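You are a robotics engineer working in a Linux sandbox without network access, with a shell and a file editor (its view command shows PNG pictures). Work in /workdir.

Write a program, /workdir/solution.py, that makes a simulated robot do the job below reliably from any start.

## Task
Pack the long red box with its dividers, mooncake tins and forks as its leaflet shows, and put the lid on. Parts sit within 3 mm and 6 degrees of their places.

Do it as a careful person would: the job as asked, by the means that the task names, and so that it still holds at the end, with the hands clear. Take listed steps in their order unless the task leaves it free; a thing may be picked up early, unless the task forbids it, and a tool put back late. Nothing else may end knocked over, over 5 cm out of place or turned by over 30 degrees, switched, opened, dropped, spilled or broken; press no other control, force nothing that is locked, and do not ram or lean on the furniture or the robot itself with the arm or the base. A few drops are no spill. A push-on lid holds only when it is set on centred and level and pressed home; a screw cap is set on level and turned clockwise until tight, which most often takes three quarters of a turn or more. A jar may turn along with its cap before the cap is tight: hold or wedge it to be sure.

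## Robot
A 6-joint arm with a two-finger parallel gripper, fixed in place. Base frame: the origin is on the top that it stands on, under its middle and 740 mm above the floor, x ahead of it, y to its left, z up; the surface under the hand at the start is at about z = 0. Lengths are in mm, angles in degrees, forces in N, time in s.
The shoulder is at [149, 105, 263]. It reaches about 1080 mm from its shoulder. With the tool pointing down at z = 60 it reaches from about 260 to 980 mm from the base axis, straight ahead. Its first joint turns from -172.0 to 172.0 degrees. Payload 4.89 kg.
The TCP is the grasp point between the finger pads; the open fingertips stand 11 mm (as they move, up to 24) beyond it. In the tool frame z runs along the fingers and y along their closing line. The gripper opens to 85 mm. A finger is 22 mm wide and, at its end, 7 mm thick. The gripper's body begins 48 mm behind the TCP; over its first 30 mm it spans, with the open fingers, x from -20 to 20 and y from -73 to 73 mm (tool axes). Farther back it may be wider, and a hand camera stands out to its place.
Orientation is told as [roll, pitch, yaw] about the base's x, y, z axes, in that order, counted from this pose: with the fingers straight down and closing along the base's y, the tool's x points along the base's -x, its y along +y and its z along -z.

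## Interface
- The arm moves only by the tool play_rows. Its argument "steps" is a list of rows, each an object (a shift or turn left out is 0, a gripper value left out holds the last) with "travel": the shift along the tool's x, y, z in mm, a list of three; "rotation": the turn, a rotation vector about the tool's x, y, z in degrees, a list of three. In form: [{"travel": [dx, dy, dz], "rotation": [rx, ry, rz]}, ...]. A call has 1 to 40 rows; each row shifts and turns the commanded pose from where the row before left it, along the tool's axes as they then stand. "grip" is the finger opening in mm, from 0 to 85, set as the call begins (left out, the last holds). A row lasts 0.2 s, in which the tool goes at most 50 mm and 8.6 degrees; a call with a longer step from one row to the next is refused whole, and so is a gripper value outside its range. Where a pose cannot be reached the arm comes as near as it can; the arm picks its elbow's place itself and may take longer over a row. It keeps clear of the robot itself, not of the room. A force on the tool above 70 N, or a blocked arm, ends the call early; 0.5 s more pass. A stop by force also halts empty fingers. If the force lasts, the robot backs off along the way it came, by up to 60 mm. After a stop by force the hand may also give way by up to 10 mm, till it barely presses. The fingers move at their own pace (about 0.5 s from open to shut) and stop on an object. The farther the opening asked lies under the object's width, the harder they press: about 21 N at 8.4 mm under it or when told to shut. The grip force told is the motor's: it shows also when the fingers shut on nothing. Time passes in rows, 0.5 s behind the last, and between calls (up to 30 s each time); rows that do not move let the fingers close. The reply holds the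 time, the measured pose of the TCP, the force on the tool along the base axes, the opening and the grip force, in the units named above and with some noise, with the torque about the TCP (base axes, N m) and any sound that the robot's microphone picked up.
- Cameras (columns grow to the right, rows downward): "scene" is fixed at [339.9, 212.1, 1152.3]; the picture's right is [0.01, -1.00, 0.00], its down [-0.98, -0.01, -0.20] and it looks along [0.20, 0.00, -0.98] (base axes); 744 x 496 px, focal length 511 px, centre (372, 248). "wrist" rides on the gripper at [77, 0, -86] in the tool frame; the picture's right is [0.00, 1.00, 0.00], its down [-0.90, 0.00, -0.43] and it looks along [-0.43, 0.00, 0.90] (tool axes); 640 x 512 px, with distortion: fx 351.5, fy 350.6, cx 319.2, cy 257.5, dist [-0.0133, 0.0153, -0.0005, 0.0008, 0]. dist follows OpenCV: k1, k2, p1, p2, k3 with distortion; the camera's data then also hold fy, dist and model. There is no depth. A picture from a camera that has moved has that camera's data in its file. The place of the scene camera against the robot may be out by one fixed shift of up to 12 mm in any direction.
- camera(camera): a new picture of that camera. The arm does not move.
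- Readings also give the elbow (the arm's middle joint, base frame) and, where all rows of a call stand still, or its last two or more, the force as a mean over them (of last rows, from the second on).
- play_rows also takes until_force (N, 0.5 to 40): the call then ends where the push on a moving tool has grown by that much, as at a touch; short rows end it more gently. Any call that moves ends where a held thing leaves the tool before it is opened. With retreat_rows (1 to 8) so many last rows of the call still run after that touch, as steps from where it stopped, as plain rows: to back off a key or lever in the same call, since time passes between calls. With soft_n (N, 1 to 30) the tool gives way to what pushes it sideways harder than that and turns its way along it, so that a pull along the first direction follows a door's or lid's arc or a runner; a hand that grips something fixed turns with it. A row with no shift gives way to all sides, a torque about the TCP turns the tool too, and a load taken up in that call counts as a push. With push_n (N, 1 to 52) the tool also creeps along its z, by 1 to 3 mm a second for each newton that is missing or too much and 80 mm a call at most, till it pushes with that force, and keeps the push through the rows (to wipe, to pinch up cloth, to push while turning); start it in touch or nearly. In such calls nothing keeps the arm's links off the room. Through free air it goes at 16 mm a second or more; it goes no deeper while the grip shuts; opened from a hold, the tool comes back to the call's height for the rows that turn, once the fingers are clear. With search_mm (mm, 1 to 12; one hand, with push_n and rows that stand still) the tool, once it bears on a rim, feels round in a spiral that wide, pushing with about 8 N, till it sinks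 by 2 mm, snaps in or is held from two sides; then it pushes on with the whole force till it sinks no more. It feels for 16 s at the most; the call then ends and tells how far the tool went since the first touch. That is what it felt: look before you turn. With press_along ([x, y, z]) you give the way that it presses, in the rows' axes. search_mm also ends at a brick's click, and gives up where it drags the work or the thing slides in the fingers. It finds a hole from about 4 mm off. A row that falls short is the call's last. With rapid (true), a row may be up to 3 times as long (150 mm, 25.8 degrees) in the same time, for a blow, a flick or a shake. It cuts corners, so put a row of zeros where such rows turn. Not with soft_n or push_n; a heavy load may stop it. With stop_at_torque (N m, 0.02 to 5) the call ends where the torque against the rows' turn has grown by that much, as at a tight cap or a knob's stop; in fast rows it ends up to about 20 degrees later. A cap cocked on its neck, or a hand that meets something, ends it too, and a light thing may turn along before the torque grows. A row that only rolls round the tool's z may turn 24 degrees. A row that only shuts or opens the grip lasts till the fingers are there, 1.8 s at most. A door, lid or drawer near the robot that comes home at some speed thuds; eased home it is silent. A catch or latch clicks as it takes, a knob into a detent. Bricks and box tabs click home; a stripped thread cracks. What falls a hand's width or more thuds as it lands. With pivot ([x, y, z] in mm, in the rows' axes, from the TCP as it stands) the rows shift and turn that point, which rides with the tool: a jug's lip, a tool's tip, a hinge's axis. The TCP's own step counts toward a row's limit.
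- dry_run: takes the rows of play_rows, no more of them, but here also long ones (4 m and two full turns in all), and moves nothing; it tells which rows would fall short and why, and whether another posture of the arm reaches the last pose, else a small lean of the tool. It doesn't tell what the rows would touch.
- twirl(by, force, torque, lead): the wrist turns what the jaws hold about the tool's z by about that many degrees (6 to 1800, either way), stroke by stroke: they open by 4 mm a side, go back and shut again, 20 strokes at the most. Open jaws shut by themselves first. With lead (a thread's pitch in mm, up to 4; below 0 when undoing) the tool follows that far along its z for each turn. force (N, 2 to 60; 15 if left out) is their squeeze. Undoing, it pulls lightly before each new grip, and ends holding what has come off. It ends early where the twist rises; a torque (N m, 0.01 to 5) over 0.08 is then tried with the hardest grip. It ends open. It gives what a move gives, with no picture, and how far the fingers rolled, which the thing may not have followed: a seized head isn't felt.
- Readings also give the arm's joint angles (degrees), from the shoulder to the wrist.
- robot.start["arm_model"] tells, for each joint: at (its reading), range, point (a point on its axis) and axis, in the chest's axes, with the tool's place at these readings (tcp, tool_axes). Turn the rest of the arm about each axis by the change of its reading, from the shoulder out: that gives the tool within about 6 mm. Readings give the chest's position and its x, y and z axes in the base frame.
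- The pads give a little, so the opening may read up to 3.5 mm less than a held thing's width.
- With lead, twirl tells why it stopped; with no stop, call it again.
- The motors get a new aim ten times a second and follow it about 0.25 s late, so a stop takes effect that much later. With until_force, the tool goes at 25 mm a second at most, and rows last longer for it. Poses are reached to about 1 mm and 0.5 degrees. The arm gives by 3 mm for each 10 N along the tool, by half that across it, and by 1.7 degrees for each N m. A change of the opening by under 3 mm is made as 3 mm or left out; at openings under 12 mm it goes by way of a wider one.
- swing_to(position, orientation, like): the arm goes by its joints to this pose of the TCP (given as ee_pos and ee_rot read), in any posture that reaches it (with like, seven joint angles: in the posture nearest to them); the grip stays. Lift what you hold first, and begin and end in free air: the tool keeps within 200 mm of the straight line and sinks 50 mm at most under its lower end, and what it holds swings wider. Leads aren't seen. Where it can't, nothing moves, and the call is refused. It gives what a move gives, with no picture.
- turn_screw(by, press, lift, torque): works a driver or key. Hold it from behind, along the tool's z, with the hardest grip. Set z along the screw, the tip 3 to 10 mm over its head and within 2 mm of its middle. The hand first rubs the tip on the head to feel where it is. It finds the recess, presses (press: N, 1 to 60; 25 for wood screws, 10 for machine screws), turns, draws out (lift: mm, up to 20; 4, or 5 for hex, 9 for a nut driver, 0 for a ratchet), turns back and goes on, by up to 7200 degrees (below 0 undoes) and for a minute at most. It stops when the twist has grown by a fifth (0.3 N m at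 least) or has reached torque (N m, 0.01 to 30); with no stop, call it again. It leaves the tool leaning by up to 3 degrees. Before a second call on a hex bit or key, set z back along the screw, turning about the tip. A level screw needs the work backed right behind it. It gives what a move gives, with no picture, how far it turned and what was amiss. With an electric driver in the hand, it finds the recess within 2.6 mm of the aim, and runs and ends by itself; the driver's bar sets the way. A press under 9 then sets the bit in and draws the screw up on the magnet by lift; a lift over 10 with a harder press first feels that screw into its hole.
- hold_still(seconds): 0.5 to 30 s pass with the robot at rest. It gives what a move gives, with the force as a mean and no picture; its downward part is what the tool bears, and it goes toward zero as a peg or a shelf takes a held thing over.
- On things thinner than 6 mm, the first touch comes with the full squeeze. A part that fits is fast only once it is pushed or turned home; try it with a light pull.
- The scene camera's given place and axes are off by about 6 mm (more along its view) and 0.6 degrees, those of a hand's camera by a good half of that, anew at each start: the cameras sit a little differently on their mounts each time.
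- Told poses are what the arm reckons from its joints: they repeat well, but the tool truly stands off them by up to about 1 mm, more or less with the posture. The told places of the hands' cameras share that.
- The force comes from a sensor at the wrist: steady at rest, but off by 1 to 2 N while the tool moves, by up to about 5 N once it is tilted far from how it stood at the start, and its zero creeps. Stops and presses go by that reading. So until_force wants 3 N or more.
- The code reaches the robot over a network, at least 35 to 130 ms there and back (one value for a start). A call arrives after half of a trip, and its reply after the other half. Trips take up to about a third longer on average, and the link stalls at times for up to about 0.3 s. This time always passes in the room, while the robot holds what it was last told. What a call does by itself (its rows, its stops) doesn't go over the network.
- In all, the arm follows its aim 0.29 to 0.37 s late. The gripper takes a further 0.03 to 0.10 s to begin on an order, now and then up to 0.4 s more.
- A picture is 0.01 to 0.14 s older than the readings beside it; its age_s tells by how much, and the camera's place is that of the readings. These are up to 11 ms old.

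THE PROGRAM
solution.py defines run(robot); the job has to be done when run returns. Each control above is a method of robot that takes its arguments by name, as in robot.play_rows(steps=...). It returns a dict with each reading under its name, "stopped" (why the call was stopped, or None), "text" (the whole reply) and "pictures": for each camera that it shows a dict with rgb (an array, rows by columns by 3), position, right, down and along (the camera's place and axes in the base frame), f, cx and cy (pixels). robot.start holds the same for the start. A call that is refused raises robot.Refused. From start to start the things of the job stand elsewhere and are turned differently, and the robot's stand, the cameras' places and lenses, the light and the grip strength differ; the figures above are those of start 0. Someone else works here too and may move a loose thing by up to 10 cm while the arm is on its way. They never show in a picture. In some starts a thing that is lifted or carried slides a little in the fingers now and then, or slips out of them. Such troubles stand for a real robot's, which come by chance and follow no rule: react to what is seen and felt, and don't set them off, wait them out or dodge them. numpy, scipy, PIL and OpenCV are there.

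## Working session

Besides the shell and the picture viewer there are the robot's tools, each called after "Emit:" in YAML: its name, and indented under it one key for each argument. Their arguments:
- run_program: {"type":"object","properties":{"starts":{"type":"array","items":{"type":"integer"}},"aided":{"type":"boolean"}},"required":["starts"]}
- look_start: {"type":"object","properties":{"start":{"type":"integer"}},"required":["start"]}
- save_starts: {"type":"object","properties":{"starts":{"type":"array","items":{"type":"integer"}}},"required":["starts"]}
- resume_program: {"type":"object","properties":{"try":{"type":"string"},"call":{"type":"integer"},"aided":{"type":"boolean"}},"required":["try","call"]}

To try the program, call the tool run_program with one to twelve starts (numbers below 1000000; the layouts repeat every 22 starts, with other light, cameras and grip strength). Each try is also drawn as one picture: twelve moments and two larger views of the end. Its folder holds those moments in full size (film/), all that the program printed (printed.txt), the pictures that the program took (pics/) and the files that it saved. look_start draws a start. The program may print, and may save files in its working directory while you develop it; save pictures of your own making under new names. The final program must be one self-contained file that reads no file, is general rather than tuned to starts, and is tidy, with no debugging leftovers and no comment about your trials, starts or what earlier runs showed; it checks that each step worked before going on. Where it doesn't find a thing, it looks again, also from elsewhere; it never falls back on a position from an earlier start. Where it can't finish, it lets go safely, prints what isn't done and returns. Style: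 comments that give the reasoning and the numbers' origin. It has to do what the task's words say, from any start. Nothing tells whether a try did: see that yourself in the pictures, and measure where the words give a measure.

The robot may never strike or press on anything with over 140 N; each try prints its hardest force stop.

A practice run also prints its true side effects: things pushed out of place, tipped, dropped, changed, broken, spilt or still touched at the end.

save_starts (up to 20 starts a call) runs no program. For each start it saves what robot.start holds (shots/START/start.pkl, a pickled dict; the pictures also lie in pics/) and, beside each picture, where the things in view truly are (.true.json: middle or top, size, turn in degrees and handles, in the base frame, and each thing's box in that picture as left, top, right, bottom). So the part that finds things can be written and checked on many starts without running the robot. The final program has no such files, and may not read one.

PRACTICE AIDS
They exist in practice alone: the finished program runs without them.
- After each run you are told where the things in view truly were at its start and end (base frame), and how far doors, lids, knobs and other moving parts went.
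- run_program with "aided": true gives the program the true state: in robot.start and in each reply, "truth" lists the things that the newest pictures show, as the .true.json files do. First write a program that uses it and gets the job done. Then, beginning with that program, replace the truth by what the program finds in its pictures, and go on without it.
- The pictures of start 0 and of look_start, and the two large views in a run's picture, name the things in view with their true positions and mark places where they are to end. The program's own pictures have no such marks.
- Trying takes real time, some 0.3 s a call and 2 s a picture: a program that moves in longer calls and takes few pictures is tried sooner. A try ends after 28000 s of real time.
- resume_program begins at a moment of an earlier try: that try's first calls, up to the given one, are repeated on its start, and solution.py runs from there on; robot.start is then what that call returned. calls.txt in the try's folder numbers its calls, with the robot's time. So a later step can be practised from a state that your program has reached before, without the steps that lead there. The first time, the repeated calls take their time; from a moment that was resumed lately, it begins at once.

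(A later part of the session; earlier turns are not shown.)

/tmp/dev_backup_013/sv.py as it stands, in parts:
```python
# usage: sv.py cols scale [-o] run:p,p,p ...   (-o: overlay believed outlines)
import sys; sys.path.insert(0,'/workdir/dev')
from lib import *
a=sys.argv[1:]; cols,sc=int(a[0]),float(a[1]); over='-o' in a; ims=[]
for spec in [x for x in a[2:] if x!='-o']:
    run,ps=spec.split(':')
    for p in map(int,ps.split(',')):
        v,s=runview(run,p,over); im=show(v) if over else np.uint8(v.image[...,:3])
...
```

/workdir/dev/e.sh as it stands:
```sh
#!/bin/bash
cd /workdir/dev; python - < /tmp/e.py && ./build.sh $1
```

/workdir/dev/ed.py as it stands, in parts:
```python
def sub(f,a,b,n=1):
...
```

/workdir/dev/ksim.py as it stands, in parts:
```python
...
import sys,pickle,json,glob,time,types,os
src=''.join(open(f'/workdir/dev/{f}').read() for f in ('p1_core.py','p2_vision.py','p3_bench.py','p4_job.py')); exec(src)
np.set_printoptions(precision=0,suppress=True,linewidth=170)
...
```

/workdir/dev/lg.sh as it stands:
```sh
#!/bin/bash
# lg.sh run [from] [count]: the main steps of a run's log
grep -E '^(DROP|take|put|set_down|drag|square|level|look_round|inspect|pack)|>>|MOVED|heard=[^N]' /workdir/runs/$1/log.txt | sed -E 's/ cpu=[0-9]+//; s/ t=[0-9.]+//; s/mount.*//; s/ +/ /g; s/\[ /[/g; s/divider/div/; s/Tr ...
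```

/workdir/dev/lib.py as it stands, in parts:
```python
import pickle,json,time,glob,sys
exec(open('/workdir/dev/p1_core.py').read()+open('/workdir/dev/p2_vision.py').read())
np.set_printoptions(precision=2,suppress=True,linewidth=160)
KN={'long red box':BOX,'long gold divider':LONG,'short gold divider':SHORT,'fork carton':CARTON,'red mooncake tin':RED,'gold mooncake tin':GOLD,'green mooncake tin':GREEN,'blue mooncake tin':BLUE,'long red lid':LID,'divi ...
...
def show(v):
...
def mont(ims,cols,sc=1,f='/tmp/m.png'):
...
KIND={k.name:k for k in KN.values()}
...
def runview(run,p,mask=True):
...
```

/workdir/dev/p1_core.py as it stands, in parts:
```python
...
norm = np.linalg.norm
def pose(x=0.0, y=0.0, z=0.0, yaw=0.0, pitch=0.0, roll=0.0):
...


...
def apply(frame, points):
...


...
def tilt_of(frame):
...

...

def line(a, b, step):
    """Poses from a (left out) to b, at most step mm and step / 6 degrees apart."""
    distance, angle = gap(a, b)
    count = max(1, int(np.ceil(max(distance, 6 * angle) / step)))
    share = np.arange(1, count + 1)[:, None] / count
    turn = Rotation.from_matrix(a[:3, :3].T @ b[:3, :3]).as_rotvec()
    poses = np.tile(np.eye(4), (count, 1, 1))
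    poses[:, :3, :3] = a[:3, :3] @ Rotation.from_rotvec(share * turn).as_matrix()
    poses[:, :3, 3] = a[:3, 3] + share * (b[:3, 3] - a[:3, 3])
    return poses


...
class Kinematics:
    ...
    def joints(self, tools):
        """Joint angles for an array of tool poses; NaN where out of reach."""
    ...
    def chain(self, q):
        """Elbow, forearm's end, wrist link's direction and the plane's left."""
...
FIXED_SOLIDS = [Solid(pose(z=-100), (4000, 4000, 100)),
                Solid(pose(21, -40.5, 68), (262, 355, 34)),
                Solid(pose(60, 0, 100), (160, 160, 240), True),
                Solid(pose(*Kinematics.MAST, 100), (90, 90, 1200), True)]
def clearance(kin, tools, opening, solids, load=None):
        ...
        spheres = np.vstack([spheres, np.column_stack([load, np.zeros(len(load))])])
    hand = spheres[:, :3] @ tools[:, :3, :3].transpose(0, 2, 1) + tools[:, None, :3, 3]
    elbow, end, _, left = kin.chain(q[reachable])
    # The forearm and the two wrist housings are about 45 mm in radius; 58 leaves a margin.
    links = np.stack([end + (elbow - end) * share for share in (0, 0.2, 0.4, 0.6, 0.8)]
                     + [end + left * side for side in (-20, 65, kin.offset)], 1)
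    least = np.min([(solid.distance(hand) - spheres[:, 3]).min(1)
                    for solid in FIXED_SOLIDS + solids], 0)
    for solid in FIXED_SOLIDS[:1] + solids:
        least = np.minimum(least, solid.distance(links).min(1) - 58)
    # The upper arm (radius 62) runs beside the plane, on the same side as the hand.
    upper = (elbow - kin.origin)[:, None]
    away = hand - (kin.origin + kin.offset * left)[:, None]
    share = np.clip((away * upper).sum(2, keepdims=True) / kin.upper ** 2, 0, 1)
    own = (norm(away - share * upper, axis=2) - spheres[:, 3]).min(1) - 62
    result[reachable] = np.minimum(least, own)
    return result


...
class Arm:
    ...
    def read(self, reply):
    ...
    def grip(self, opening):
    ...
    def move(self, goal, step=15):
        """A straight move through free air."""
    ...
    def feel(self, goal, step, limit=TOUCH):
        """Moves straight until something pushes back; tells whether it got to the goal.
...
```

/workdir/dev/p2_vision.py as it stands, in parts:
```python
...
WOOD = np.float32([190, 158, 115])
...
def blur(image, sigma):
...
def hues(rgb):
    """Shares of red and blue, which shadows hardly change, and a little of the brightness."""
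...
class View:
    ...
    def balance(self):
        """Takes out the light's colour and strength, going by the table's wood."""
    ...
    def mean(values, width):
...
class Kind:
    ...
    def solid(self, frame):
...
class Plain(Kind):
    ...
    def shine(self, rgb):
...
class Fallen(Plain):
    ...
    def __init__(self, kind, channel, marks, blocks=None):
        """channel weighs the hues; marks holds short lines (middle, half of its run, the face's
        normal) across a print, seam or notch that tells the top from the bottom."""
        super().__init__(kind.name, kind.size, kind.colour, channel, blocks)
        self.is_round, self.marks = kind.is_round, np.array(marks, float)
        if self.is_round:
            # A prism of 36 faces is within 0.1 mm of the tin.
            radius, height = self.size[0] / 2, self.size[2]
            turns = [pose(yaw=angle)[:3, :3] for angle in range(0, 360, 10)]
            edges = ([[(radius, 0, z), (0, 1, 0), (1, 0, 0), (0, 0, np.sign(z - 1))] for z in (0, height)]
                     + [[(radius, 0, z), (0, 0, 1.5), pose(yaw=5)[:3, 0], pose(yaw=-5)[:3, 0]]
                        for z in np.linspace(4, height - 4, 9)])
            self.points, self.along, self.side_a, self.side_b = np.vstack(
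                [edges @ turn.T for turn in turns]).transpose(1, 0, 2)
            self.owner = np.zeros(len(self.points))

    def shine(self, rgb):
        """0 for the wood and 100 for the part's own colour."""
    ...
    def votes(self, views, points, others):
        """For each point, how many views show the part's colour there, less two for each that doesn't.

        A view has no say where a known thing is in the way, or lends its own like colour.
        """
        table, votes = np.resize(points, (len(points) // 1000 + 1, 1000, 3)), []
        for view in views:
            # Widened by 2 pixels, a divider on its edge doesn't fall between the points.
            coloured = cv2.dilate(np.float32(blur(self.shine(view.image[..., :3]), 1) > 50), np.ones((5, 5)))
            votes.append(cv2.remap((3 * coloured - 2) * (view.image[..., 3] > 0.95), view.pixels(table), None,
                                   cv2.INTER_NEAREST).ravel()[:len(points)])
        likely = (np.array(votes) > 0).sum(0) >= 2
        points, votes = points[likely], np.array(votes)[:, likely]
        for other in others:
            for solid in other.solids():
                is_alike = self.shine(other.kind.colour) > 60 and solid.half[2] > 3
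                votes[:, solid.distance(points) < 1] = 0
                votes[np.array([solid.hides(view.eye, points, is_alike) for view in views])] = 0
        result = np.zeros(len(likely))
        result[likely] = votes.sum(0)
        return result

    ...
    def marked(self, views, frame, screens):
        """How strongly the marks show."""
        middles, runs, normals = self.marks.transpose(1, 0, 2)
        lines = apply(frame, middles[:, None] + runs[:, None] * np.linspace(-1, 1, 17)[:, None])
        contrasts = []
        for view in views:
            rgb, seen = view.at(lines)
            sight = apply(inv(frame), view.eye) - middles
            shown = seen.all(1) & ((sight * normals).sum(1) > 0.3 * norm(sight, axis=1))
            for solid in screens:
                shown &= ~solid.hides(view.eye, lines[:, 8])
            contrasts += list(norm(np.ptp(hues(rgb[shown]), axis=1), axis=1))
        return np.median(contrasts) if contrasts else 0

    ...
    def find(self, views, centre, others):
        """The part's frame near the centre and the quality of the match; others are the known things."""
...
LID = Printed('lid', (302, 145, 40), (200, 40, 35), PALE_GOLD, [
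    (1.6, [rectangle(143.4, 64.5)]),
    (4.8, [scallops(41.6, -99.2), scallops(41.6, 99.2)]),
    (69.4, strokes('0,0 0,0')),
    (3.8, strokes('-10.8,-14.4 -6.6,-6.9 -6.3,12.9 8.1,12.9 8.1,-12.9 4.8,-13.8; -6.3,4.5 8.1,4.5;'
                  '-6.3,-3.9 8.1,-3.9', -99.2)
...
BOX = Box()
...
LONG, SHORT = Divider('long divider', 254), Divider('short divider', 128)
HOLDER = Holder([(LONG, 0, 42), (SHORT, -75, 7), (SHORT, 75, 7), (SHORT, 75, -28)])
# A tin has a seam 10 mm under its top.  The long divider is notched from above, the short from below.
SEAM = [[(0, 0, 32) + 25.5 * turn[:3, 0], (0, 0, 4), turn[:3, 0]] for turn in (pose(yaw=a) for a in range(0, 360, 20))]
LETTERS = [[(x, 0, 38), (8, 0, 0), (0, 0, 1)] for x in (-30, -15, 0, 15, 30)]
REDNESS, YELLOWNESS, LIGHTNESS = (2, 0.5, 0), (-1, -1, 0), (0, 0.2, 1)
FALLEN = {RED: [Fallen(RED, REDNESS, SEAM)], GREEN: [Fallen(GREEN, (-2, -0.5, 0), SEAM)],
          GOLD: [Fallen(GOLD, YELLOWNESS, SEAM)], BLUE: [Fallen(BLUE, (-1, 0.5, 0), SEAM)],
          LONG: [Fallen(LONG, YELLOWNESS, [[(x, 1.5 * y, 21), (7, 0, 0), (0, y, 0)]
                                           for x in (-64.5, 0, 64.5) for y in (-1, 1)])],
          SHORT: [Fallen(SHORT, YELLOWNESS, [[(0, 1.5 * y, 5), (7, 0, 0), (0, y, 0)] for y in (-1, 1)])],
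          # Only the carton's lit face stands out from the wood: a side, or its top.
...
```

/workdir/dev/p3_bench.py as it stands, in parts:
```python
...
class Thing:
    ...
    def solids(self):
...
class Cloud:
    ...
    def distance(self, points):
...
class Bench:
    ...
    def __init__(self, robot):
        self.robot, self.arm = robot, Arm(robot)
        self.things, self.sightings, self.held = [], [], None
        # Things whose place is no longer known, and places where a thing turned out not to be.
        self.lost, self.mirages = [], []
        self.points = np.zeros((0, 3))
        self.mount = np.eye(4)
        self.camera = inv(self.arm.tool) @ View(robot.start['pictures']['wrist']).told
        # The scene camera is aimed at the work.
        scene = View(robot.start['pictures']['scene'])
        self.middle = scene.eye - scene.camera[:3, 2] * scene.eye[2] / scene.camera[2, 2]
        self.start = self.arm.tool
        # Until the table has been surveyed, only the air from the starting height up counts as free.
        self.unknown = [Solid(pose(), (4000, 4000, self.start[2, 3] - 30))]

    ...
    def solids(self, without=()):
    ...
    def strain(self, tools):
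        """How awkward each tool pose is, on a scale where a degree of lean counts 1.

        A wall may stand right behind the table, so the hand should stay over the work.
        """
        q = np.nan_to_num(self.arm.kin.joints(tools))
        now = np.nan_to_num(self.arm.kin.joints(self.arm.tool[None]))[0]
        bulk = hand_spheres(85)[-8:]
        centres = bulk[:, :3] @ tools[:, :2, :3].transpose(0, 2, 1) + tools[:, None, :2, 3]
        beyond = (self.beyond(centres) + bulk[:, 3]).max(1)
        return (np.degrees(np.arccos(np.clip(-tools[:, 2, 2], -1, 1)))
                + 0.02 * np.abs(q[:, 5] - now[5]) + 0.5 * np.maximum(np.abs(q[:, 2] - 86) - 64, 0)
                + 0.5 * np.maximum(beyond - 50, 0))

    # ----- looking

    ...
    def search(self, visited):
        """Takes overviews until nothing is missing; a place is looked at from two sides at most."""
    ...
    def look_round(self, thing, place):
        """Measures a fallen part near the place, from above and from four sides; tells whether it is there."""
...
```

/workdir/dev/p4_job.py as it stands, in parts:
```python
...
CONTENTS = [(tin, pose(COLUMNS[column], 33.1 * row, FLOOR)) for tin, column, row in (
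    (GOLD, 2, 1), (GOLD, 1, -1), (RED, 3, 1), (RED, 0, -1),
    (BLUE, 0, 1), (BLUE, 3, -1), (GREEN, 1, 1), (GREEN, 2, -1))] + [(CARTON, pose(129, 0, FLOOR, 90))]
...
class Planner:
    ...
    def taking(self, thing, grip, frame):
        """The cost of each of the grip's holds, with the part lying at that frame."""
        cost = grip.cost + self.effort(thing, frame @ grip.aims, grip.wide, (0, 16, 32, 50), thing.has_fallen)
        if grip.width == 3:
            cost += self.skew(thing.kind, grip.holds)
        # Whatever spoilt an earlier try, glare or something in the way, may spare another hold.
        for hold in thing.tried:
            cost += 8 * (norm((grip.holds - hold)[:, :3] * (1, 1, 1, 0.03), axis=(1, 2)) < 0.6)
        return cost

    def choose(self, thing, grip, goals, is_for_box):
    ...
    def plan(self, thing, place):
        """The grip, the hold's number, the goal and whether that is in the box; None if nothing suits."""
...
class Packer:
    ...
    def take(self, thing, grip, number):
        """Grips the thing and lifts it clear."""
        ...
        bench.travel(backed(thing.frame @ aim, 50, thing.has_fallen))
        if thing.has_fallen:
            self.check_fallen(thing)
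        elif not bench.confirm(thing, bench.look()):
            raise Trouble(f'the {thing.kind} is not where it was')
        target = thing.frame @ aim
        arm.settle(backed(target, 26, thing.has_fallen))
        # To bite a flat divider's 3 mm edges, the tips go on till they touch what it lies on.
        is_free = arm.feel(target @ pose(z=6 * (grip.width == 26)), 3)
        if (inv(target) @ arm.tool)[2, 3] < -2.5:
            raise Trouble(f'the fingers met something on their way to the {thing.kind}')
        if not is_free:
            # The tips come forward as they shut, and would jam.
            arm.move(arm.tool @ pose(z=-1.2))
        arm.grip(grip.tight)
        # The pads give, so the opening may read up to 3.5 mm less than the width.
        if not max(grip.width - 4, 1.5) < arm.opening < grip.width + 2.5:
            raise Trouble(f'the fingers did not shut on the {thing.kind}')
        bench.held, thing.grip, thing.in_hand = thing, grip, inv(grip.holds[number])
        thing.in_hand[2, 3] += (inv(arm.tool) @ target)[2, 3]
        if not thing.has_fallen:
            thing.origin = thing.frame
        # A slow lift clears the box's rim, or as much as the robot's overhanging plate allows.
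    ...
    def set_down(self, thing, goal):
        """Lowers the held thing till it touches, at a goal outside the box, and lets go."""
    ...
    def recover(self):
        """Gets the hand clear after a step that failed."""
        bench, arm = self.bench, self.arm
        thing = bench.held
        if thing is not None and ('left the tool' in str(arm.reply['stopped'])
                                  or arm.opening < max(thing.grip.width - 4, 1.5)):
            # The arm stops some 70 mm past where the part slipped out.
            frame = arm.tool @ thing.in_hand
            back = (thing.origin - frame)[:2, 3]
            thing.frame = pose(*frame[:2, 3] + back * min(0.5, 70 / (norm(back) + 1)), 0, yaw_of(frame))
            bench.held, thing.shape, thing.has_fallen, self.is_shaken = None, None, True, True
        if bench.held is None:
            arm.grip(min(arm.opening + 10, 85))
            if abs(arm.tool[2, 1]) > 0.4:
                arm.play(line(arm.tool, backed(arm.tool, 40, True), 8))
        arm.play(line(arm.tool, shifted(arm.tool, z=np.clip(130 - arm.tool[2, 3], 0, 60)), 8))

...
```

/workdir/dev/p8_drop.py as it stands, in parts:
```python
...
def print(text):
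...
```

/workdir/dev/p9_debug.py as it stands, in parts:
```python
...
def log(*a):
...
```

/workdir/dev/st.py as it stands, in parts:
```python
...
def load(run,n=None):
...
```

Emit:
run_program:
  starts: [45,46,47,48]
  aided: true

```text
start 45: the program ran to its end; ended at 3463 s after 1610 calls; force stops 0; side effects: none; picture: runs/027_start45/film.png
truly, at the start (base frame, mm): long red box middle [483.0, 329.0, 17.0], turned -45.0 degrees; long gold divider middle [441.0, -54.0, 18.0], turned -43.0 degrees; short gold divider middle [362.0, -28.0, 18.0], turned -43.0 degrees; short gold divider middle [472.0, -131.0, 18.0], turned -43.0 degrees; short gold divider middle [448.0, -156.0, 18.0], turned -43.0 degrees; fork carton middle [403.0, 126.0, 19.0], turned -146.0 degrees; red mooncake tin middle [789.0, 285.0, 21.0], turned 142.0 degrees; red mooncake tin middle [726.0, 357.0, 21.0], turned -27.0 degrees; gold mooncake tin middle [922.0, 472.0, 21.0], turned 49.0 degrees; gold mooncake tin middle [809.0, 188.0, 21.0], turned 115.0 degrees; green mooncake tin middle [977.0, 131.0, 21.0], turned 136.0 degrees; green mooncake tin middle [1036.0, 283.0, 21.0], turned -74.0 degrees; blue mooncake tin middle [635.0, 448.0, 21.0], turned 77.0 degrees; blue mooncake tin middle [787.0, 450.0, 21.0], turned 30.0 degrees; long red lid middle [669.0, 43.0, 32.0], turned -134.0 degrees
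truly, at the end (base frame, mm): long red box middle [483.0, 330.0, 17.0], turned -45.0 degrees; long gold divider middle [471.0, 342.0, 19.0], turned -45.0 degrees; short gold divider middle [425.0, 388.0, 19.0], turned 44.0 degrees; short gold divider middle [471.0, 342.0, 19.0], turned -135.0 degrees; short gold divider middle [516.0, 296.0, 19.0], turned 45.0 degrees; fork carton middle [403.0, 126.0, 19.0], turned -146.0 degrees; red mooncake tin middle [380.0, 388.0, 27.0], turned -45.0 degrees; red mooncake tin middle [562.0, 295.0, 27.0], turned -44.0 degrees; gold mooncake tin middle [425.0, 341.0, 27.0], turned -46.0 degrees; gold mooncake tin middle [518.0, 343.0, 27.0], turned -45.0 degrees; green mooncake tin middle [474.0, 387.0, 27.0], turned -46.0 degrees; green mooncake tin middle [470.0, 297.0, 27.0], turned -45.0 degrees; blue mooncake tin middle [427.0, 434.0, 27.0], turned -46.0 degrees; blue mooncake tin middle [515.0, 250.0, 27.0], turned -45.0 degrees; long red lid middle [669.0, 43.0, 32.0], turned -134.0 degrees; divider holder middle [412.0, -85.0, 7.0], turned -133.0 degrees
FAILED the gold tin could not be put in its place
The box is packed and its lid is on.

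start 46: the program ran to its end; ended at 2618 s after 1206 calls; force stops 1, the hardest at 70 N; side effects: none; picture: runs/027_start46/film.png
truly, at the start (base frame, mm): long red box middle [383.0, 166.0, 17.0], turned -60.0 degrees; long gold divider middle [392.0, -138.0, 18.0], turned -52.0 degrees; short gold divider middle [318.0, -101.0, 18.0], turned -52.0 degrees; short gold divider middle [411.0, -219.0, 18.0], turned -52.0 degrees; short gold divider middle [384.0, -240.0, 18.0], turned -52.0 degrees; fork carton middle [287.0, -125.0, 28.0], turned -142.0 degrees; red mooncake tin middle [869.0, 313.0, 21.0], turned 84.0 degrees; red mooncake tin middle [763.0, 511.0, 21.0], turned -8.0 degrees; gold mooncake tin middle [843.0, 142.0, 21.0], turned 160.0 degrees; gold mooncake tin middle [746.0, 267.0, 21.0], turned -92.0 degrees; green mooncake tin middle [1016.0, 245.0, 21.0], turned 161.0 degrees; green mooncake tin middle [579.0, 201.0, 21.0], turned -83.0 degrees; blue mooncake tin middle [956.0, 108.0, 21.0], turned -18.0 degrees; blue mooncake tin middle [737.0, 108.0, 21.0], turned 42.0 degrees; long red lid middle [583.0, -16.0, 32.0], turned -136.0 degrees
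truly, at the end (base frame, mm): long red box middle [384.0, 168.0, 17.0], turned -60.0 degrees; long gold divider middle [376.0, 182.0, 19.0], turned 120.0 degrees; short gold divider middle [343.0, 238.0, 19.0], turned 30.0 degrees; short gold divider middle [376.0, 182.0, 19.0], turned -150.0 degrees; short gold divider middle [408.0, 127.0, 19.0], turned -150.0 degrees; fork carton middle [287.0, -126.0, 28.0], turned -142.0 degrees; red mooncake tin middle [453.0, 116.0, 27.0], turned -59.0 degrees; red mooncake tin middle [299.0, 248.0, 27.0], turned -59.0 degrees; gold mooncake tin middle [332.0, 194.0, 27.0], turned -59.0 degrees; gold mooncake tin middle [420.0, 171.0, 27.0], turned -60.0 degrees; green mooncake tin middle [363.0, 137.0, 27.0], turned -60.0 degrees; green mooncake tin middle [389.0, 226.0, 27.0], turned -60.0 degrees; blue mooncake tin middle [395.0, 83.0, 27.0], turned -60.0 degrees; blue mooncake tin middle [356.0, 282.0, 27.0], turned -59.0 degrees; long red lid middle [586.0, -18.0, 32.0], turned -135.0 degrees; divider holder middle [359.0, -164.0, 7.0], turned -142.0 degrees
FAILED too many tries
The box is packed and its lid is on.

start 47: the program ran to its end; ended at 1531 s after 772 calls; force stops 0; side effects: none; picture: runs/027_start47/film.png
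truly, at the start (base frame, mm): long red box middle [570.0, 191.0, 17.0], turned -135.0 degrees; long gold divider middle [445.0, -33.0, 18.0], turned -43.0 degrees; short gold divider middle [366.0, -8.0, 18.0], turned -43.0 degrees; short gold divider middle [476.0, -110.0, 18.0], turned -43.0 degrees; short gold divider middle [452.0, -136.0, 18.0], turned -43.0 degrees; fork carton middle [377.0, 182.0, 19.0], turned 135.0 degrees; red mooncake tin middle [552.0, 352.0, 21.0], turned -29.0 degrees; red mooncake tin middle [672.0, 514.0, 21.0], turned 159.0 degrees; gold mooncake tin middle [680.0, 392.0, 21.0], turned -8.0 degrees; gold mooncake tin middle [866.0, 461.0, 21.0], turned -45.0 degrees; green mooncake tin middle [919.0, 563.0, 21.0], turned -102.0 degrees; green mooncake tin middle [899.0, 371.0, 21.0], turned 66.0 degrees; blue mooncake tin middle [791.0, 331.0, 21.0], turned 69.0 degrees; blue mooncake tin middle [1000.0, 307.0, 21.0], turned -56.0 degrees; long red lid middle [689.0, 67.0, 32.0], turned -135.0 degrees; divider holder middle [416.0, -64.0, 7.0], turned -133.0 degrees
truly, at the end (base frame, mm): long red box middle [568.0, 193.0, 17.0], turned -135.0 degrees; long gold divider middle [580.0, 205.0, 19.0], turned 45.0 degrees; short gold divider middle [626.0, 249.0, 19.0], turned 135.0 degrees; short gold divider middle [580.0, 204.0, 19.0], turned -45.0 degrees; short gold divider middle [534.0, 159.0, 19.0], turned -47.0 degrees; fork carton middle [377.0, 182.0, 19.0], turned 135.0 degrees; red mooncake tin middle [535.0, 112.0, 27.0], turned -135.0 degrees; red mooncake tin middle [626.0, 296.0, 27.0], turned -136.0 degrees; gold mooncake tin middle [581.0, 158.0, 27.0], turned -134.0 degrees; gold mooncake tin middle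 [580.0, 251.0, 27.0], turned -133.0 degrees; green mooncake tin middle [534.0, 205.0, 27.0], turned -135.0 degrees; green mooncake tin middle [626.0, 203.0, 27.0], turned -136.0 degrees; blue mooncake tin middle [672.0, 249.0, 27.0], turned -136.0 degrees; blue mooncake tin middle [487.0, 160.0, 27.0], turned -135.0 degrees; long red lid middle [689.0, 67.0, 32.0], turned -135.0 degrees; divider holder middle [416.0, -64.0, 7.0], turned -133.0 degrees
The box is packed and its lid is on.

start 48: the program ran to its end; ended at 1691 s after 810 calls; force stops 0; side effects: none; picture: runs/027_start48/film.png
truly, at the start (base frame, mm): long red box middle [396.0, -155.0, 17.0], turned 7.0 degrees; long gold divider middle [190.0, -375.0, 18.0], turned -87.0 degrees; short gold divider middle [152.0, -302.0, 18.0], turned -87.0 degrees; short gold divider middle [158.0, -452.0, 18.0], turned -87.0 degrees; short gold divider middle [123.0, -453.0, 18.0], turned -87.0 degrees; fork carton middle [45.0, -398.0, 19.0], turned -9.0 degrees; red mooncake tin middle [665.0, -465.0, 21.0], turned -116.0 degrees; red mooncake tin middle [648.0, -237.0, 21.0], turned 2.0 degrees; gold mooncake tin middle [743.0, -71.0, 21.0], turned -147.0 degrees; gold mooncake tin middle [789.0, -369.0, 21.0], turned -41.0 degrees; green mooncake tin middle [514.0, -316.0, 21.0], turned -114.0 degrees; green mooncake tin middle [757.0, -459.0, 21.0], turned 61.0 degrees; blue mooncake tin middle [939.0, -368.0, 21.0], turned -101.0 degrees; blue mooncake tin middle [699.0, -580.0, 21.0], turned -2.0 degrees; long red lid middle [398.0, -449.0, 32.0], turned 177.0 degrees; gift set leaflet middle [349.0, -660.0, 133.0], turned -177.0 degrees
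truly, at the end (base frame, mm): long red box middle [396.0, -154.0, 17.0], turned 6.0 degrees; long gold divider middle [379.0, -156.0, 19.0], turned 6.0 degrees; short gold divider middle [316.0, -163.0, 19.0], turned -83.0 degrees; short gold divider middle [380.0, -156.0, 19.0], turned -84.0 degrees; short gold divider middle [444.0, -148.0, 19.0], turned 98.0 degrees; fork carton middle [45.0, -398.0, 19.0], turned -9.0 degrees; red mooncake tin middle [288.0, -200.0, 27.0], turned 6.0 degrees; red mooncake tin middle [472.0, -112.0, 27.0], turned 6.0 degrees; gold mooncake tin middle [409.0, -120.0, 27.0], turned 7.0 degrees; gold mooncake tin middle [352.0, -192.0, 27.0], turned 6.0 degrees; green mooncake tin middle [344.0, -127.0, 27.0], turned 7.0 degrees; green mooncake tin middle [415.0, -185.0, 27.0], turned 7.0 degrees; blue mooncake tin middle [479.0, -178.0, 27.0], turned 6.0 degrees; blue mooncake tin middle [280.0, -134.0, 27.0], turned 6.0 degrees; long red lid middle [398.0, -449.0, 32.0], turned 177.0 degrees; divider holder middle [148.0, -377.0, 7.0], turned -177.0 degrees
The box is packed and its lid is on.
```

```bash
cd /workdir/runs; cat > ../dev/ls.sh <<'EOF'
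#!/bin/bash
# ls.sh run: one line per drop
../dev/lg.sh $1 1 2000 200 | grep -v '^level\|^put\|^pack\|^inspect\|from its place\|-> False' | grep -v "^take.*[0-9] plain" | sed -E 's/^DROP ([a-z]+) [a-z]+ (#[0-9]+).*/\n\1 \2:/; s/^look_round.*middle \[[^ ]+ [^ ]+ ([-0-9.]+) ?\] tilt ([0-9]+).*/z\1\/\2/; s/^take (#[0-9]+).*tilt [0-9]+ ([a-z]+) hold.*lean /\1 \2 /; s/^set_down.*tilt/down/; s/^(drag|square) (#[0-9]+).*/\1\2/; s/^ >> (the )?//; s/ MOVED ([a-z]+).*/M\1/; s/fingers did not shut on.*/NOSHUT/; s/fingers met some.*/MET/; s/.*caught on.*/CAUGHT/; s/.*left the tool.*/SLIP/; s/.*limit at 70.*/F70/; s/The box is packed.*//' | awk '/^$/{printf "\n"; next}{printf "%s, ", $0}' | cut -c1-${2:-700}; echo
EOF
chmod +x ../dev/ls.sh; for r in 027_start4[5-8]; do echo "== $r"; ../dev/ls.sh $r 900; done; grep -n "limit at 70" 027*/log.txt | cut -c1-140
```

```text
== 027_start45

gold #193:, z37.1/41, #206 round 4, down 0, z22.6/1, 
gold #275:, z26.1/88, #288 round 47, down 0, z21.7/180, #315 round 30, down 90, z25.5/89, #342 round 59, down 0, z21.5/179, #369 round 30, down 90, z25.7/90, #396 round 45, down 0, z21.9/179, #423 round 45, down 90, z25./89, #450 round 44, down 0, z22./179, #477 round 30, down 90, z25.4/89, #504 round 44, down 0, z22./179, #531 round 45, down 90, z25.1/89, #558 round 44, down 0, z22.1/179, #585 round 45, down 90, z25./91, #612 round 37, down 0, z21.9/179, #639 round 45, down 90, z25./89, #666 round 44, down 0, z21.9/179, #693 round 30, down 90, z25.1/89, #720 round 59, down 0, z22.1/179, #747 round 30, down 90, z25.2/89, #774 round 44, down 0, z21.9/179, #801 round 30, down 90, z24.9/90, #828 round 48, down 0, z21.6/179, #855 round 45, down 90, z25.1/89, #881 round 35, down 0, z21.5/180, #908 round 45, down 90, z25.2/91, #935 round 49, down 0, z21.5/178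, #962 round 45, down 90, z25.4/88,
red #1079:, Mred, 
red #1134:, z45.8/110, #1205 round 65, down 0, z24.5/88, #1232 round 43, down 0, z20.9/1, 
green #1376:, z69.9/2, #1389 round 2, down 0, z21.5/2, z22.2/179, #1455 round 45, down 90, z25./89, #1482 round 47, down 0, z21.7/179, #1506 round 60, MET, z21.5/178, #1526 round 29, down 90, z25.1/90, #1552 round 60, down 0, z22.7/1, 

== 027_start46
SLIP, z14.4/90, #169 edges 0, down 90, short div is not to be found, short div is not to be found, short div is not to be found, z44.4/90, #472 scoop 61, CAUGHT, 
gold #552:, z25.2/88, #565 round 43, down 0, z22./2, 
gold #634:, z55./1, #647 round 1, down 0, z21.9/1, 
red #716:, z31./29, #729 round 29, down 0, z20.8/1, 
red #798:, z32./88, #811 ends 50, down 90, z24.3/88, #838 round 28, down 0, z21.6/0, 
blue #932:, z43.3/133, #945 round 58, down 90, z24.2/89, #972 round 29, down 0, z20.6/1, 
green #1069:, z24.8/90, #1082 round 30, down 0, a guarded move ended: stopped in row 13: the arm was blocked (forearm on something outside); the commanded pose is now the measured one, down 0, a guarded move ended: stopped in row 14: the arm was blocked (forearm on something outside); the commanded pose is now the measured one, down 0, a guarded move ended: stopped in row 13: the arm was blocked (forearm on something outside); the commanded pose is now the measured one, down 0, a guarded move ended: stopped in row 13: the arm was blocked (forearm on something outside); the commanded pose is now the measured one, down 0, a guarded move ended: stopped in row 13: the arm was blocked (forearm on something outside); the commanded pose is now the measured one, down 0, a guarded move ended: stopped in row 13: the arm was blocked (forearm on something outside); the commanded pose is now the meas

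== 027_start47

gold #215:, z54.5/5, #228 round 5, down 0, z22.2/1, 
red #297:, z32.4/89, drag#310, z32.3/91, #327 ends 50, down 90, z24.2/88, #354 round 43, down 0, z21./0, 
blue #447:, z20.7/2, 
blue #502:, z30.7/86, #515 ends 50, down 90, z23.8/88, #542 round 43, down 0, z20.4/1, square#573, 
green #620:, z20.6/1, 
green #675:, z68.6/2, #689 round 2, down 0, z21.9/7, #716 round 7, down 0, 

== 027_start48

gold #193:, z39.4/59, #206 round 14, down 0, z21.5/179, #233 round 30, down 90, z24.6/90, #260 round 45, down 0, SLIP, z20.1/179, #284 round 45, down 90, z25.2/91, #311 round 31, down 0, z21.8/179, #338 round 30, down 90, z24.9/90, #365 round 45, down 0, z21.7/179, #392 round 45, down 90, z24.7/90, #419 round 60, down 0, z21.8/179, #446 round 30, down 90, z24.8/90, #470 round 45, down 0, z21.7/179, #497 round 46, down 90, z25.1/90, #523 round 36, down 0, z21.6/1, square#554, square#563, 
red #660:, NOSHUT, Mgreen, 

027_start46/log.txt:161:  #178 play_rows t=330.3 pos=[431.8, -231.9, 37.2] open=25.9 F=[-0.5, -0.1, 1.8] stopped=stopped in row 1: the force
```

```bash
cd /workdir/runs; f() { sed -E 's/ +/ /g; s/cpu=[0-9]+//; s/stopped=stopped in row//; s/heard=None \[\]//; s/play_rows//' | cut -c1-170; }; awk '/^take #169/,/^look_round/' 027_start46/log.txt | f | head -24; awk '/^take #1082/,/TROUBLE/' 027_start46/log.txt | f | grep -v camera; grep -B16 "^take #342" 027_start45/log.txt | grep camera | tr '\n' ' '; grep -B26 "^take #1482" 027_start45/log.txt | grep camera | tr '\n' ' '
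```

```text
take #169 t=301.4  short divider at [ 388.7 -207.8 14.4] yaw -44.4 FALLEN tilt 90 edges hold [ 48. -24. 13.] yaw -0 lean 90 tool lean 0
 #172 camera wrist p48
 fit[refine] short divider q=0.97 d=[-0.9 -1.5 -0.2 0. -0. 0. ] sd=[0.2 0.3 0. 0. 0. 0. ]
 #178  t=330.3 pos=[431.8, -231.9, 37.2] open=25.9 F=[-0.5, -0.1, 1.8]  1: the force on the tool passed its limit at 70 N (the readings are from after the stop); the comm
set_down #179 t=332.7  short divider open 25.9 to [580. 214.7 43.5] tilt 90
 #181  t=342.6 pos=[531.6, 227.6, 65.9] open=25.9 F=[-0.2, 0.4, -0.6]  13: FORCE 
 #182  t=343.7 pos=[531.6, 227.6, 66.2] open=25.9 F=[-0.7, 0.3, 0.6]  3: FORCE 
locate #185 t=348.8  short divider at [580. 214.7 43.5] yaw 150.0 FALLEN tilt 90
 #188 camera wrist p49
 #190 camera wrist p50
 #192 camera wrist p51
 #194 camera wrist p52
 #196 camera wrist p53
 fit[refine] short divider q=0.20 d=[ 20.6 -0.8 5. -21.7 -0.6 -8.5] sd=[0.2 0.1 0.1 0.5 0.1 0.1]
 fit[refine] short divider q=0.16 d=[17.7 16.4 0.1 31.3 4.1 8.8] sd=[0.2 0.2 0.1 1.3 0.1 0.2]
 fit[refine] short divider q=0.10 d=[19.1 10.2 -5.9 5.8 6.5 6.2] sd=[0.2 0.2 0.1 0.9 0.1 0.2]
 fit[refine] short divider q=0.15 d=[19.8 5.9 -5.9 -7.9 3.9 2.4] sd=[0.2 0.2 0.1 0.9 0.1 0.2]
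 fit[refine] short divider q=0.09 d=[ 13.9 -3.1 -4.6 -26.4 3.4 0.2] sd=[0.2 0.2 0.1 0.8 0.1 0.2]
 fit[refine] short divider q=0.08 d=[ 8.8 -9.9 2.2 -50.7 1.8 -1.6] sd=[0.2 0.1 0.1 0.6 0.1 0.2]
 fit[refine] short divider q=0.14 d=[ -3.3 1.9 8.1 -22. 3.3 2.6] sd=[0.2 0.1 0.1 0.5 0.1 0.1]
 fit[refine] short divider q=0.12 d=[ 0.1 -3.4 -3.1 35. -3.2 16. ] sd=[0.2 0.2 0.1 0.8 0.1 0.2]
 fit[refine] short divider q=0.14 d=[-8.4 -5.1 3. 11.6 5.7 15.1] sd=[0.2 0.2 0.1 0.7 0.1 0.2]
 fit[refine] short divider q=0.16 d=[-17.3 1.4 4.7 -0.6 10.1 8.6] sd=[0.1 0.1 0.1 0.5 0.1 0.1]
 fit[refine] short divider q=0.16 d=[ -3.9 -0.3 -0.6 -29.7 7.8 -0.4] sd=[0.3 0.2 0.1 0.6 0.1 0.2]
take #1082 t=2337.8  green tin at [510.1 119.9 24.8] yaw 30.1 FALLEN tilt 90 round hold [16.4 0. 30.5] yaw 0 lean 60 tool lean 30
 fit[refine] green tin q=0.85 d=[ 1. 0.1 -0.7 0. 0. -0. ] sd=[0.2 0. 0.2 0. 0. 0. ]
set_down #1092 t=2363.6  green tin open 51.1 to [594.4 216.5 0. ] tilt 0
 #1095  t=2378.3 pos=[587.2, 229.4, 48.3] open=51.1 F=[-2.2, 0.2, -1.8]  13: the arm was blocked (forearm on something outside); the commanded pose is now the measured on
 TROUBLE in set_down: a guarded move ended: stopped in row 13: the arm was blocked (forearm on something outside); the commanded pose is now the measured one
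  #1474 camera wrist p345   #1476 camera wrist p346   #1478 camera wrist p347   #1480 camera wrist p348   #1482 camera wrist p349 
```

```bash
cd /workdir/dev; grep -B26 "^take #342" ../runs/027_start45/log.txt | grep camera | tr '\n' ' '; python sv.py 4 .55 027_start46:49,50,51,52 027_start45:84,85,86,87,345,346,347,348; cat > /tmp/a.py <<'EOF'
exec(open('st.py').read())
P=load('027_start46',1082); b=P.bench; pl=P.planner
t=[t for t in b.things if t.has_fallen][-1]; r=pl.plan(t,CONTENTS[0][1]); tool=r[2]@r[0].holds[r[1]]
print(r[2][:3,3],tool[:3,3],tool[:3,2]*100,tool[:3,0]*100,P.arm.kin.joints(tool[None]), [x*1 for x in P.arm.kin.chain(P.arm.kin.joints(tool[None]))[:2]])
print([(str(o.kind),o.position) for o in b.things if o.kind in (BOX,LID,HOLDER)])
EOF
python - < /tmp/a.py
```

```text
[554. 156.   0.] [540. 171.  33.] [ 61. -61. -50.] [ 35. -35.  87.] [[  27.   56.  124.  208.  145. -123.]] [array([[375., 161., 499.]]), array([[374., 160., 107.]])]
[('lid', array([586., -19.,   0.])), ('box', array([384., 166.,   0.])), ('divider holder', array([ 359., -164.,    0.]))]
```

View /tmp/m.png

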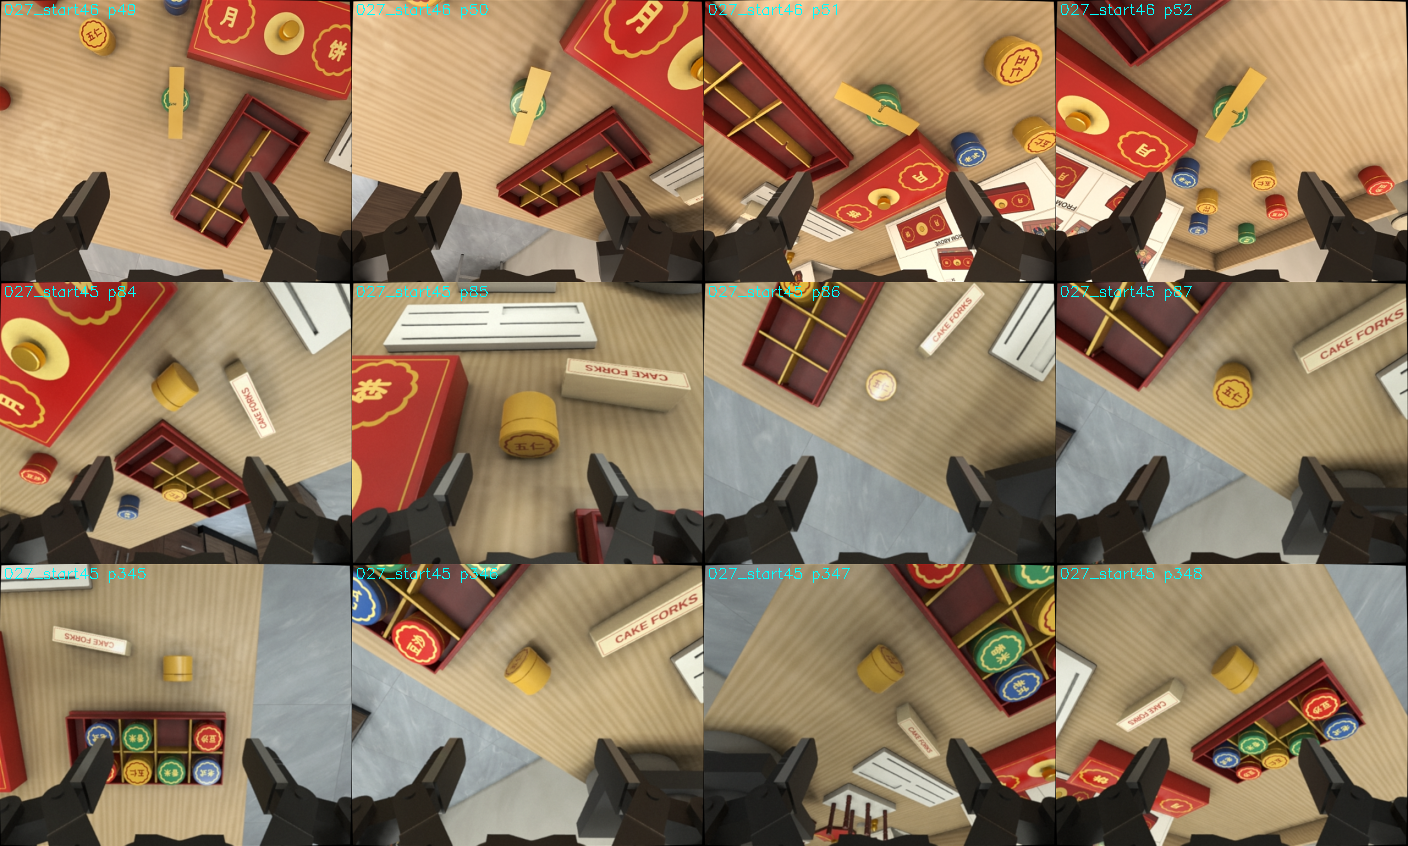

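```bash
cd /workdir/dev; sed -n '173,180p' ../runs/027_start46/calls.txt | cut -c1-200; cat > /tmp/a.py <<'EOF'
from lib import *
exec(open('/workdir/dev/p3_bench.py').read())
run='027_start46'
vs=[runview(run,p) for p in range(49,54)]
for v,s in vs:
    rgb=v.image[::4,::4,:3][v.image[::4,::4,3]>.95]; w=rgb[(norm((hues(rgb)-hues(WOOD))[:,:2],axis=1)<.08)&(rgb.sum(1)>150)]; print(len(w),len(rgb),np.median(w,0))
views=[v.balance() for v,_ in vs]; F=FALLEN[SHORT][0]
mont([np.uint8(np.dstack([np.clip(F.shine(v.image[...,:3])*2.5,0,255)]*3))[::2,::2].copy() for v in views],5)
EOF
python - < /tmp/a.py
```

```text
173 321.9 s play_rows
174 323.2 s play_rows
175 324.6 s play_rows
176 325.9 s play_rows
177 329.3 s play_rows
178 330.3 s play_rows
179 332.7 s play_rows
180 339.3 s play_rows
11313 16469 [199.29 162.01 116.81]
9853 16358 [214.12 175.99 129.63]
9529 16478 [194.25 156.88 109.75]
10792 16476 [206.48 167.39 119.02]
11817 16461 [212.19 172.64 124.83]
```

View /tmp/m.png

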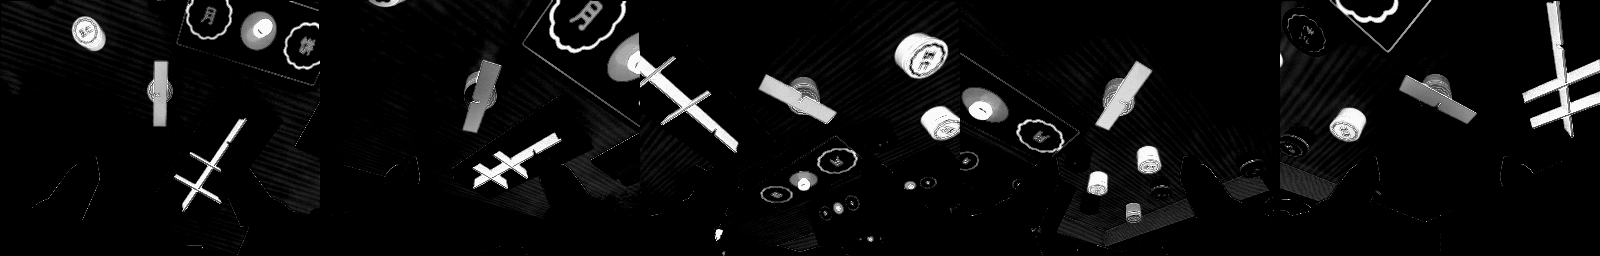

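```bash
cd /workdir/dev; cat > /tmp/e.py <<'EOF'
from ed import *
sub('p4_job.py', """        is_free = arm.feel(target @ pose(z=6 * (grip.width == 26)), 3)
""", """        beyond = 5 * (grip.width == 26)
        is_free = arm.feel(target @ pose(z=beyond), 3)
""")
sub('p4_job.py', """        if not is_free:
            # The tips come forward as they shut, and would jam.
            arm.move(arm.tool @ pose(z=-1.2))
""", """        if beyond:
            # They come forward as they shut, and would jam there.
            arm.move(target @ pose(z=0.7) if is_free else arm.tool @ pose(z=-1.2))
""")
sub('p2_vision.py', """            # Widened by 2 pixels, a divider on its edge doesn't fall between the points.
            coloured = cv2.dilate(np.float32(blur(self.shine(view.image[..., :3]), 1) > 50), np.ones((5, 5)))""",
"""            # Gloss can halve the colour.  Widened by 2 pixels, a thin edge doesn't fall between the points.
            coloured = cv2.dilate(np.float32(blur(self.shine(view.image[..., :3]), 1) > 33), np.ones((5, 5)))""")
sub('p2_vision.py', "is_alike = self.shine(other.kind.colour) > 60 and", "is_alike = self.shine(other.kind.colour) > 40 and")
sub('p2_vision.py', '''        """How strongly the marks show."""''', '''        """How much more the marks show than a plain face would; 0 where they can't be seen."""''')
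sub('p2_vision.py', "return np.median(contrasts) if contrasts else 0", "return np.median(contrasts) - 0.07 if contrasts else 0")
sub('p2_vision.py', "across a print, seam or notch", "across a print or notch")
sub('p2_vision.py', """# A tin has a seam 10 mm under its top.  The long divider is notched from above, the short from below.
SEAM = [[(0, 0, 32) + 25.5 * turn[:3, 0], (0, 0, 4), turn[:3, 0]] for turn in (pose(yaw=a) for a in range(0, 360, 20))]
""", """# Only a tin's top is printed.  The long divider is notched from above, the short from below.
RING = [apply(pose(yaw=angle), [(17.5, 0, 42), (5, 0, 0), (0, 0, 1)]) for angle in range(0, 360, 20)]
""")
sub('p2_vision.py', "SEAM)]", "RING)]", 0)
sub('p1_core.py', """    for solid in FIXED_SOLIDS[:1] + solids:
        least = np.minimum(least, solid.distance(links).min(1) - 58)
""", """    for solid in solids:
        least = np.minimum(least, solid.distance(links).min(1) - 58)
    # Pointing down, the forearm reaches 90 mm past its end, and it has to clear the loose things.
    least = np.minimum(least, end[:, 2] - 155)
""")
sub('p3_bench.py', """        self.points = np.zeros((0, 3))
        self.mount""", """        self.points = np.zeros((0, 3))
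        self.bumps = []             # tool poses at which the arm has met something unseen
        self.mount""")
sub('p3_bench.py', """                + 0.5 * np.maximum(beyond - 50, 0))
""", """                + 0.5 * np.maximum(beyond - 50, 0)
                + sum(50 * are_alike(tools, bump, 100) for bump in self.bumps))
""")
sub('p1_core.py', """def line(a, b, step):""", """def are_alike(poses, other, distance):
    \"\"\"Which poses lie within that distance, or 25 degrees, of the other.\"\"\"
    return norm((poses - other)[:, :3] * (1, 1, 1, 0.6 / distance), axis=(1, 2)) < 0.6


def line(a, b, step):""")
sub('p4_job.py', """        for hold in thing.tried:
            cost += 8 * (norm((grip.holds - hold)[:, :3] * (1, 1, 1, 0.03), axis=(1, 2)) < 0.6)
        return cost
""", """        return cost + sum(8 * are_alike(grip.holds, hold, 20) for hold in thing.tried)
""")
sub('p4_job.py', """        thing = bench.held
        if thing is not None and ('left the tool' in str(arm.reply['stopped'])
                                  or arm.opening < max(thing.grip.width - 4, 1.5)):
""", """        thing, stop = bench.held, str(arm.reply['stopped'])
        if 'blocked' in stop or 'passed its limit' in stop:
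            bench.bumps.append(arm.tool)
        if thing is not None and ('left the tool' in stop or arm.opening < max(thing.grip.width - 4, 1.5)):
""")
EOF
./e.sh; cat > fd.py <<'EOF'
# fallen-part estimator on the look_rounds of practice runs: fd.py [substring]; prints misfits
from lib import *
import re
exec(open('/workdir/dev/p3_bench.py').read())
sel=sys.argv[1]; part=int(sys.argv[2]); cases=[]
for f in sorted(glob.glob('/workdir/runs/02[5-9]_*/log.txt')+glob.glob('/workdir/runs/03*/log.txt')):
    run=f.split('/')[-2]; pics=[]; seen=[]
    for l in open(f):
        m=re.search(r'camera wrist p(\d+)',l)
        if m: pics.append(int(m[1]))
        m=re.match(r'look_round #\d+ \[(.*?)\] -> (\w+) (.*) middle \[(.*?)\]',l)
        if m:
            place=np.array(m[1].split(),float); mid=np.array(m[4].split(),float)
            if re.search(sel,run+m[3]+f' p{pics[-5]} ') and not any(norm(x-place)<25 for x in seen): cases.append((run,pics[-5:],KIND[m[3]],place))
            seen.append(place)
n=0
for run,pics,k,place in cases[part::2]:
    vs=[runview(run,p) for p in pics]; s=vs[0][1]; views=[v.balance() for v,_ in vs]
    i=min((i for i,(kk,ff) in enumerate(s['things']) if kk is k),key=lambda i:norm(apply(s['things'][i][1],k.size*[0,0,.5])-place))
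    others=[Thing(kk,ff) for j,(kk,ff) in enumerate(s['things']) if j!=i and norm(ff[:3,3]-place)<450]
    T=[t for _,ss in vs for t in ss['truth'] if KN.get(t['name']) is k and not any(o.kind is k and norm(o.middle-t['centre'])<8 for o in others) and norm(t['centre']-place)<170]
    if not T: continue
    tr=min(T[::-1],key=lambda t:norm(t['centre']-place)); n+=1
    t0=time.time(); fr,q,F=max(((*F.find(views,place,others),F) for F in FALLEN[k]),key=lambda x:x[1]); c=apply(fr,k.size*[0,0,.5])
    scr=[x for o in others for x in o.solids()]; pv=F.blocks[0].mean(0)
    m=[F.marked(views,x,scr) for x in (fr,fr@pose(*pv,pitch=180)@pose(*-pv))]
    if norm(c-tr['centre'])>3.5 or q<.45 or abs(tilt_of(fr)-tr['tilt'])>12 or m[0]-m[1]<.04 and tr['tilt']>45 or len(sys.argv)>3: print(run,pics[0],k,f'q={q:.2f} err',(c-tr['centre']).round(),f"tilt {tilt_of(fr):.0f}/{tr['tilt']} marks {m[0]:.2f} {m[1]:.2f} {time.time()-t0:.0f}s",flush=True)
print(n,'cases')
EOF
(timeout 570 python fd.py . 0 > /tmp/k1 2>&1 & timeout 570 python fd.py . 1 > /tmp/k2 2>&1; wait); cat /tmp/k1 /tmp/k2 | cut -c1-160
```

```text
2376 ../solution.py
025_start41 27 long divider q=0.00 err [-254.  249.   -5.] tilt 0/0 marks -0.05 -0.05 5s
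025_start41 287 short divider q=0.75 err [132.  14.  15.] tilt 88/83 marks 0.24 -0.06 4s
025_start41 320 short divider q=0.54 err [82. 27.  7.] tilt 77/83 marks 0.23 -0.06 4s
025_start42 64 short divider q=0.84 err [  -5. -138.  -11.] tilt 94/13 marks 0.06 -0.06 4s
027_start45 50 gold tin q=0.43 err [-4. -0. 10.] tilt 39/0 marks 0.05 0.00 3s
027_start45 68 gold tin q=0.65 err [0. 0. 0.] tilt 88/90 marks 0.00 -0.02 2s
027_start45 80 gold tin q=0.69 err [ 1.  0. -1.] tilt 91/90 marks 0.00 -0.02 3s
027_start45 266 red tin q=0.42 err [-4. -0. 11.] tilt 79/0 marks 0.12 0.00 5s
027_start45 276 red tin q=0.39 err [ 3. -0. -4.] tilt 92/0 marks 0.15 0.00 3s
027_start45 286 red tin q=0.29 err [ 1.  0. -8.] tilt 3/0 marks 0.12 0.00 3s
027_start45 363 gold tin q=0.69 err [ 0. -0. -1.] tilt 90/90 marks 0.00 -0.02 2s
027_start46 49 short divider q=0.17 err [-28.  17.  32.] tilt 91/90 marks -0.05 -0.06 4s
027_start47 116 blue tin q=0.62 err [ 0.  1. -1.] tilt 85/90 marks 0.00 -0.03 1s
027_start48 63 gold tin q=0.74 err [ 0. -1. -1.] tilt 90/90 marks -0.02 -0.04 2s
027_start48 75 gold tin q=0.75 err [ 0. -0. -1.] tilt 91/90 marks 0.00 -0.03 1s
027_start48 87 gold tin q=0.74 err [ 0. -0. -1.] tilt 90/90 marks -0.02 -0.04 2s
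44 cases
025_start41 57 long divider q=0.00 err [-254.  249.   -5.] tilt 0/0 marks -0.05 -0.05 5s
025_start41 315 short divider q=0.33 err [-40. -21.   3.] tilt 79/87 marks 0.17 0.15 4s
025_start41 326 short divider q=0.75 err [-73. -31.  -4.] tilt 92/91 marks 0.26 -0.06 4s
025_start42 78 short divider q=0.73 err [-62. 104. -11.] tilt 14/2 marks 0.00 -0.05 4s
026_start42 62 short divider q=0.19 err [ 51. -30. -14.] tilt 91/90 marks 0.06 -0.01 2s
027_start45 257 red tin q=0.28 err [ 1.  1. -9.] tilt 3/0 marks 0.14 0.00 3s
027_start45 292 red tin q=0.56 err [-0. -0. -2.] tilt 88/90 marks 0.02 0.00 5s
45 cases
```

```bash
cd /workdir/dev; grep "^look_round" ../runs/027_start45/log.txt | awk '$2>="#1134" && $2<="#1210" && length($2)==5' | cut -c1-140; python sv.py 4 .55 027_start45:257,258,259,260,50,51,52,53 026_start42:62,63,64,65
```

```text
look_round #1147 [445.8 369.4  21. ] -> False red tin middle [445.8 369.4  21. ] tilt 0 yaw -45 cpu=206
look_round #1165 [555.8 178.9  21. ] -> False red tin middle [445.8 369.4  21. ] tilt 0 yaw -45 cpu=216
look_round #1175 [335.8 178.9  21. ] -> False red tin middle [445.8 369.4  21. ] tilt 0 yaw -45 cpu=220
look_round #1185 [665.8 369.4  21. ] -> False red tin middle [445.8 369.4  21. ] tilt 0 yaw -45 cpu=225
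look_round #1195 [225.8 369.4  21. ] -> True red tin middle [441.4 374.3  45.8] tilt 110 yaw 39 cpu=229
look_round #1205 [441.4 374.3  45.8] -> False red tin middle [441.7 374.7  45.8] tilt 110 yaw 39 cpu=233
```

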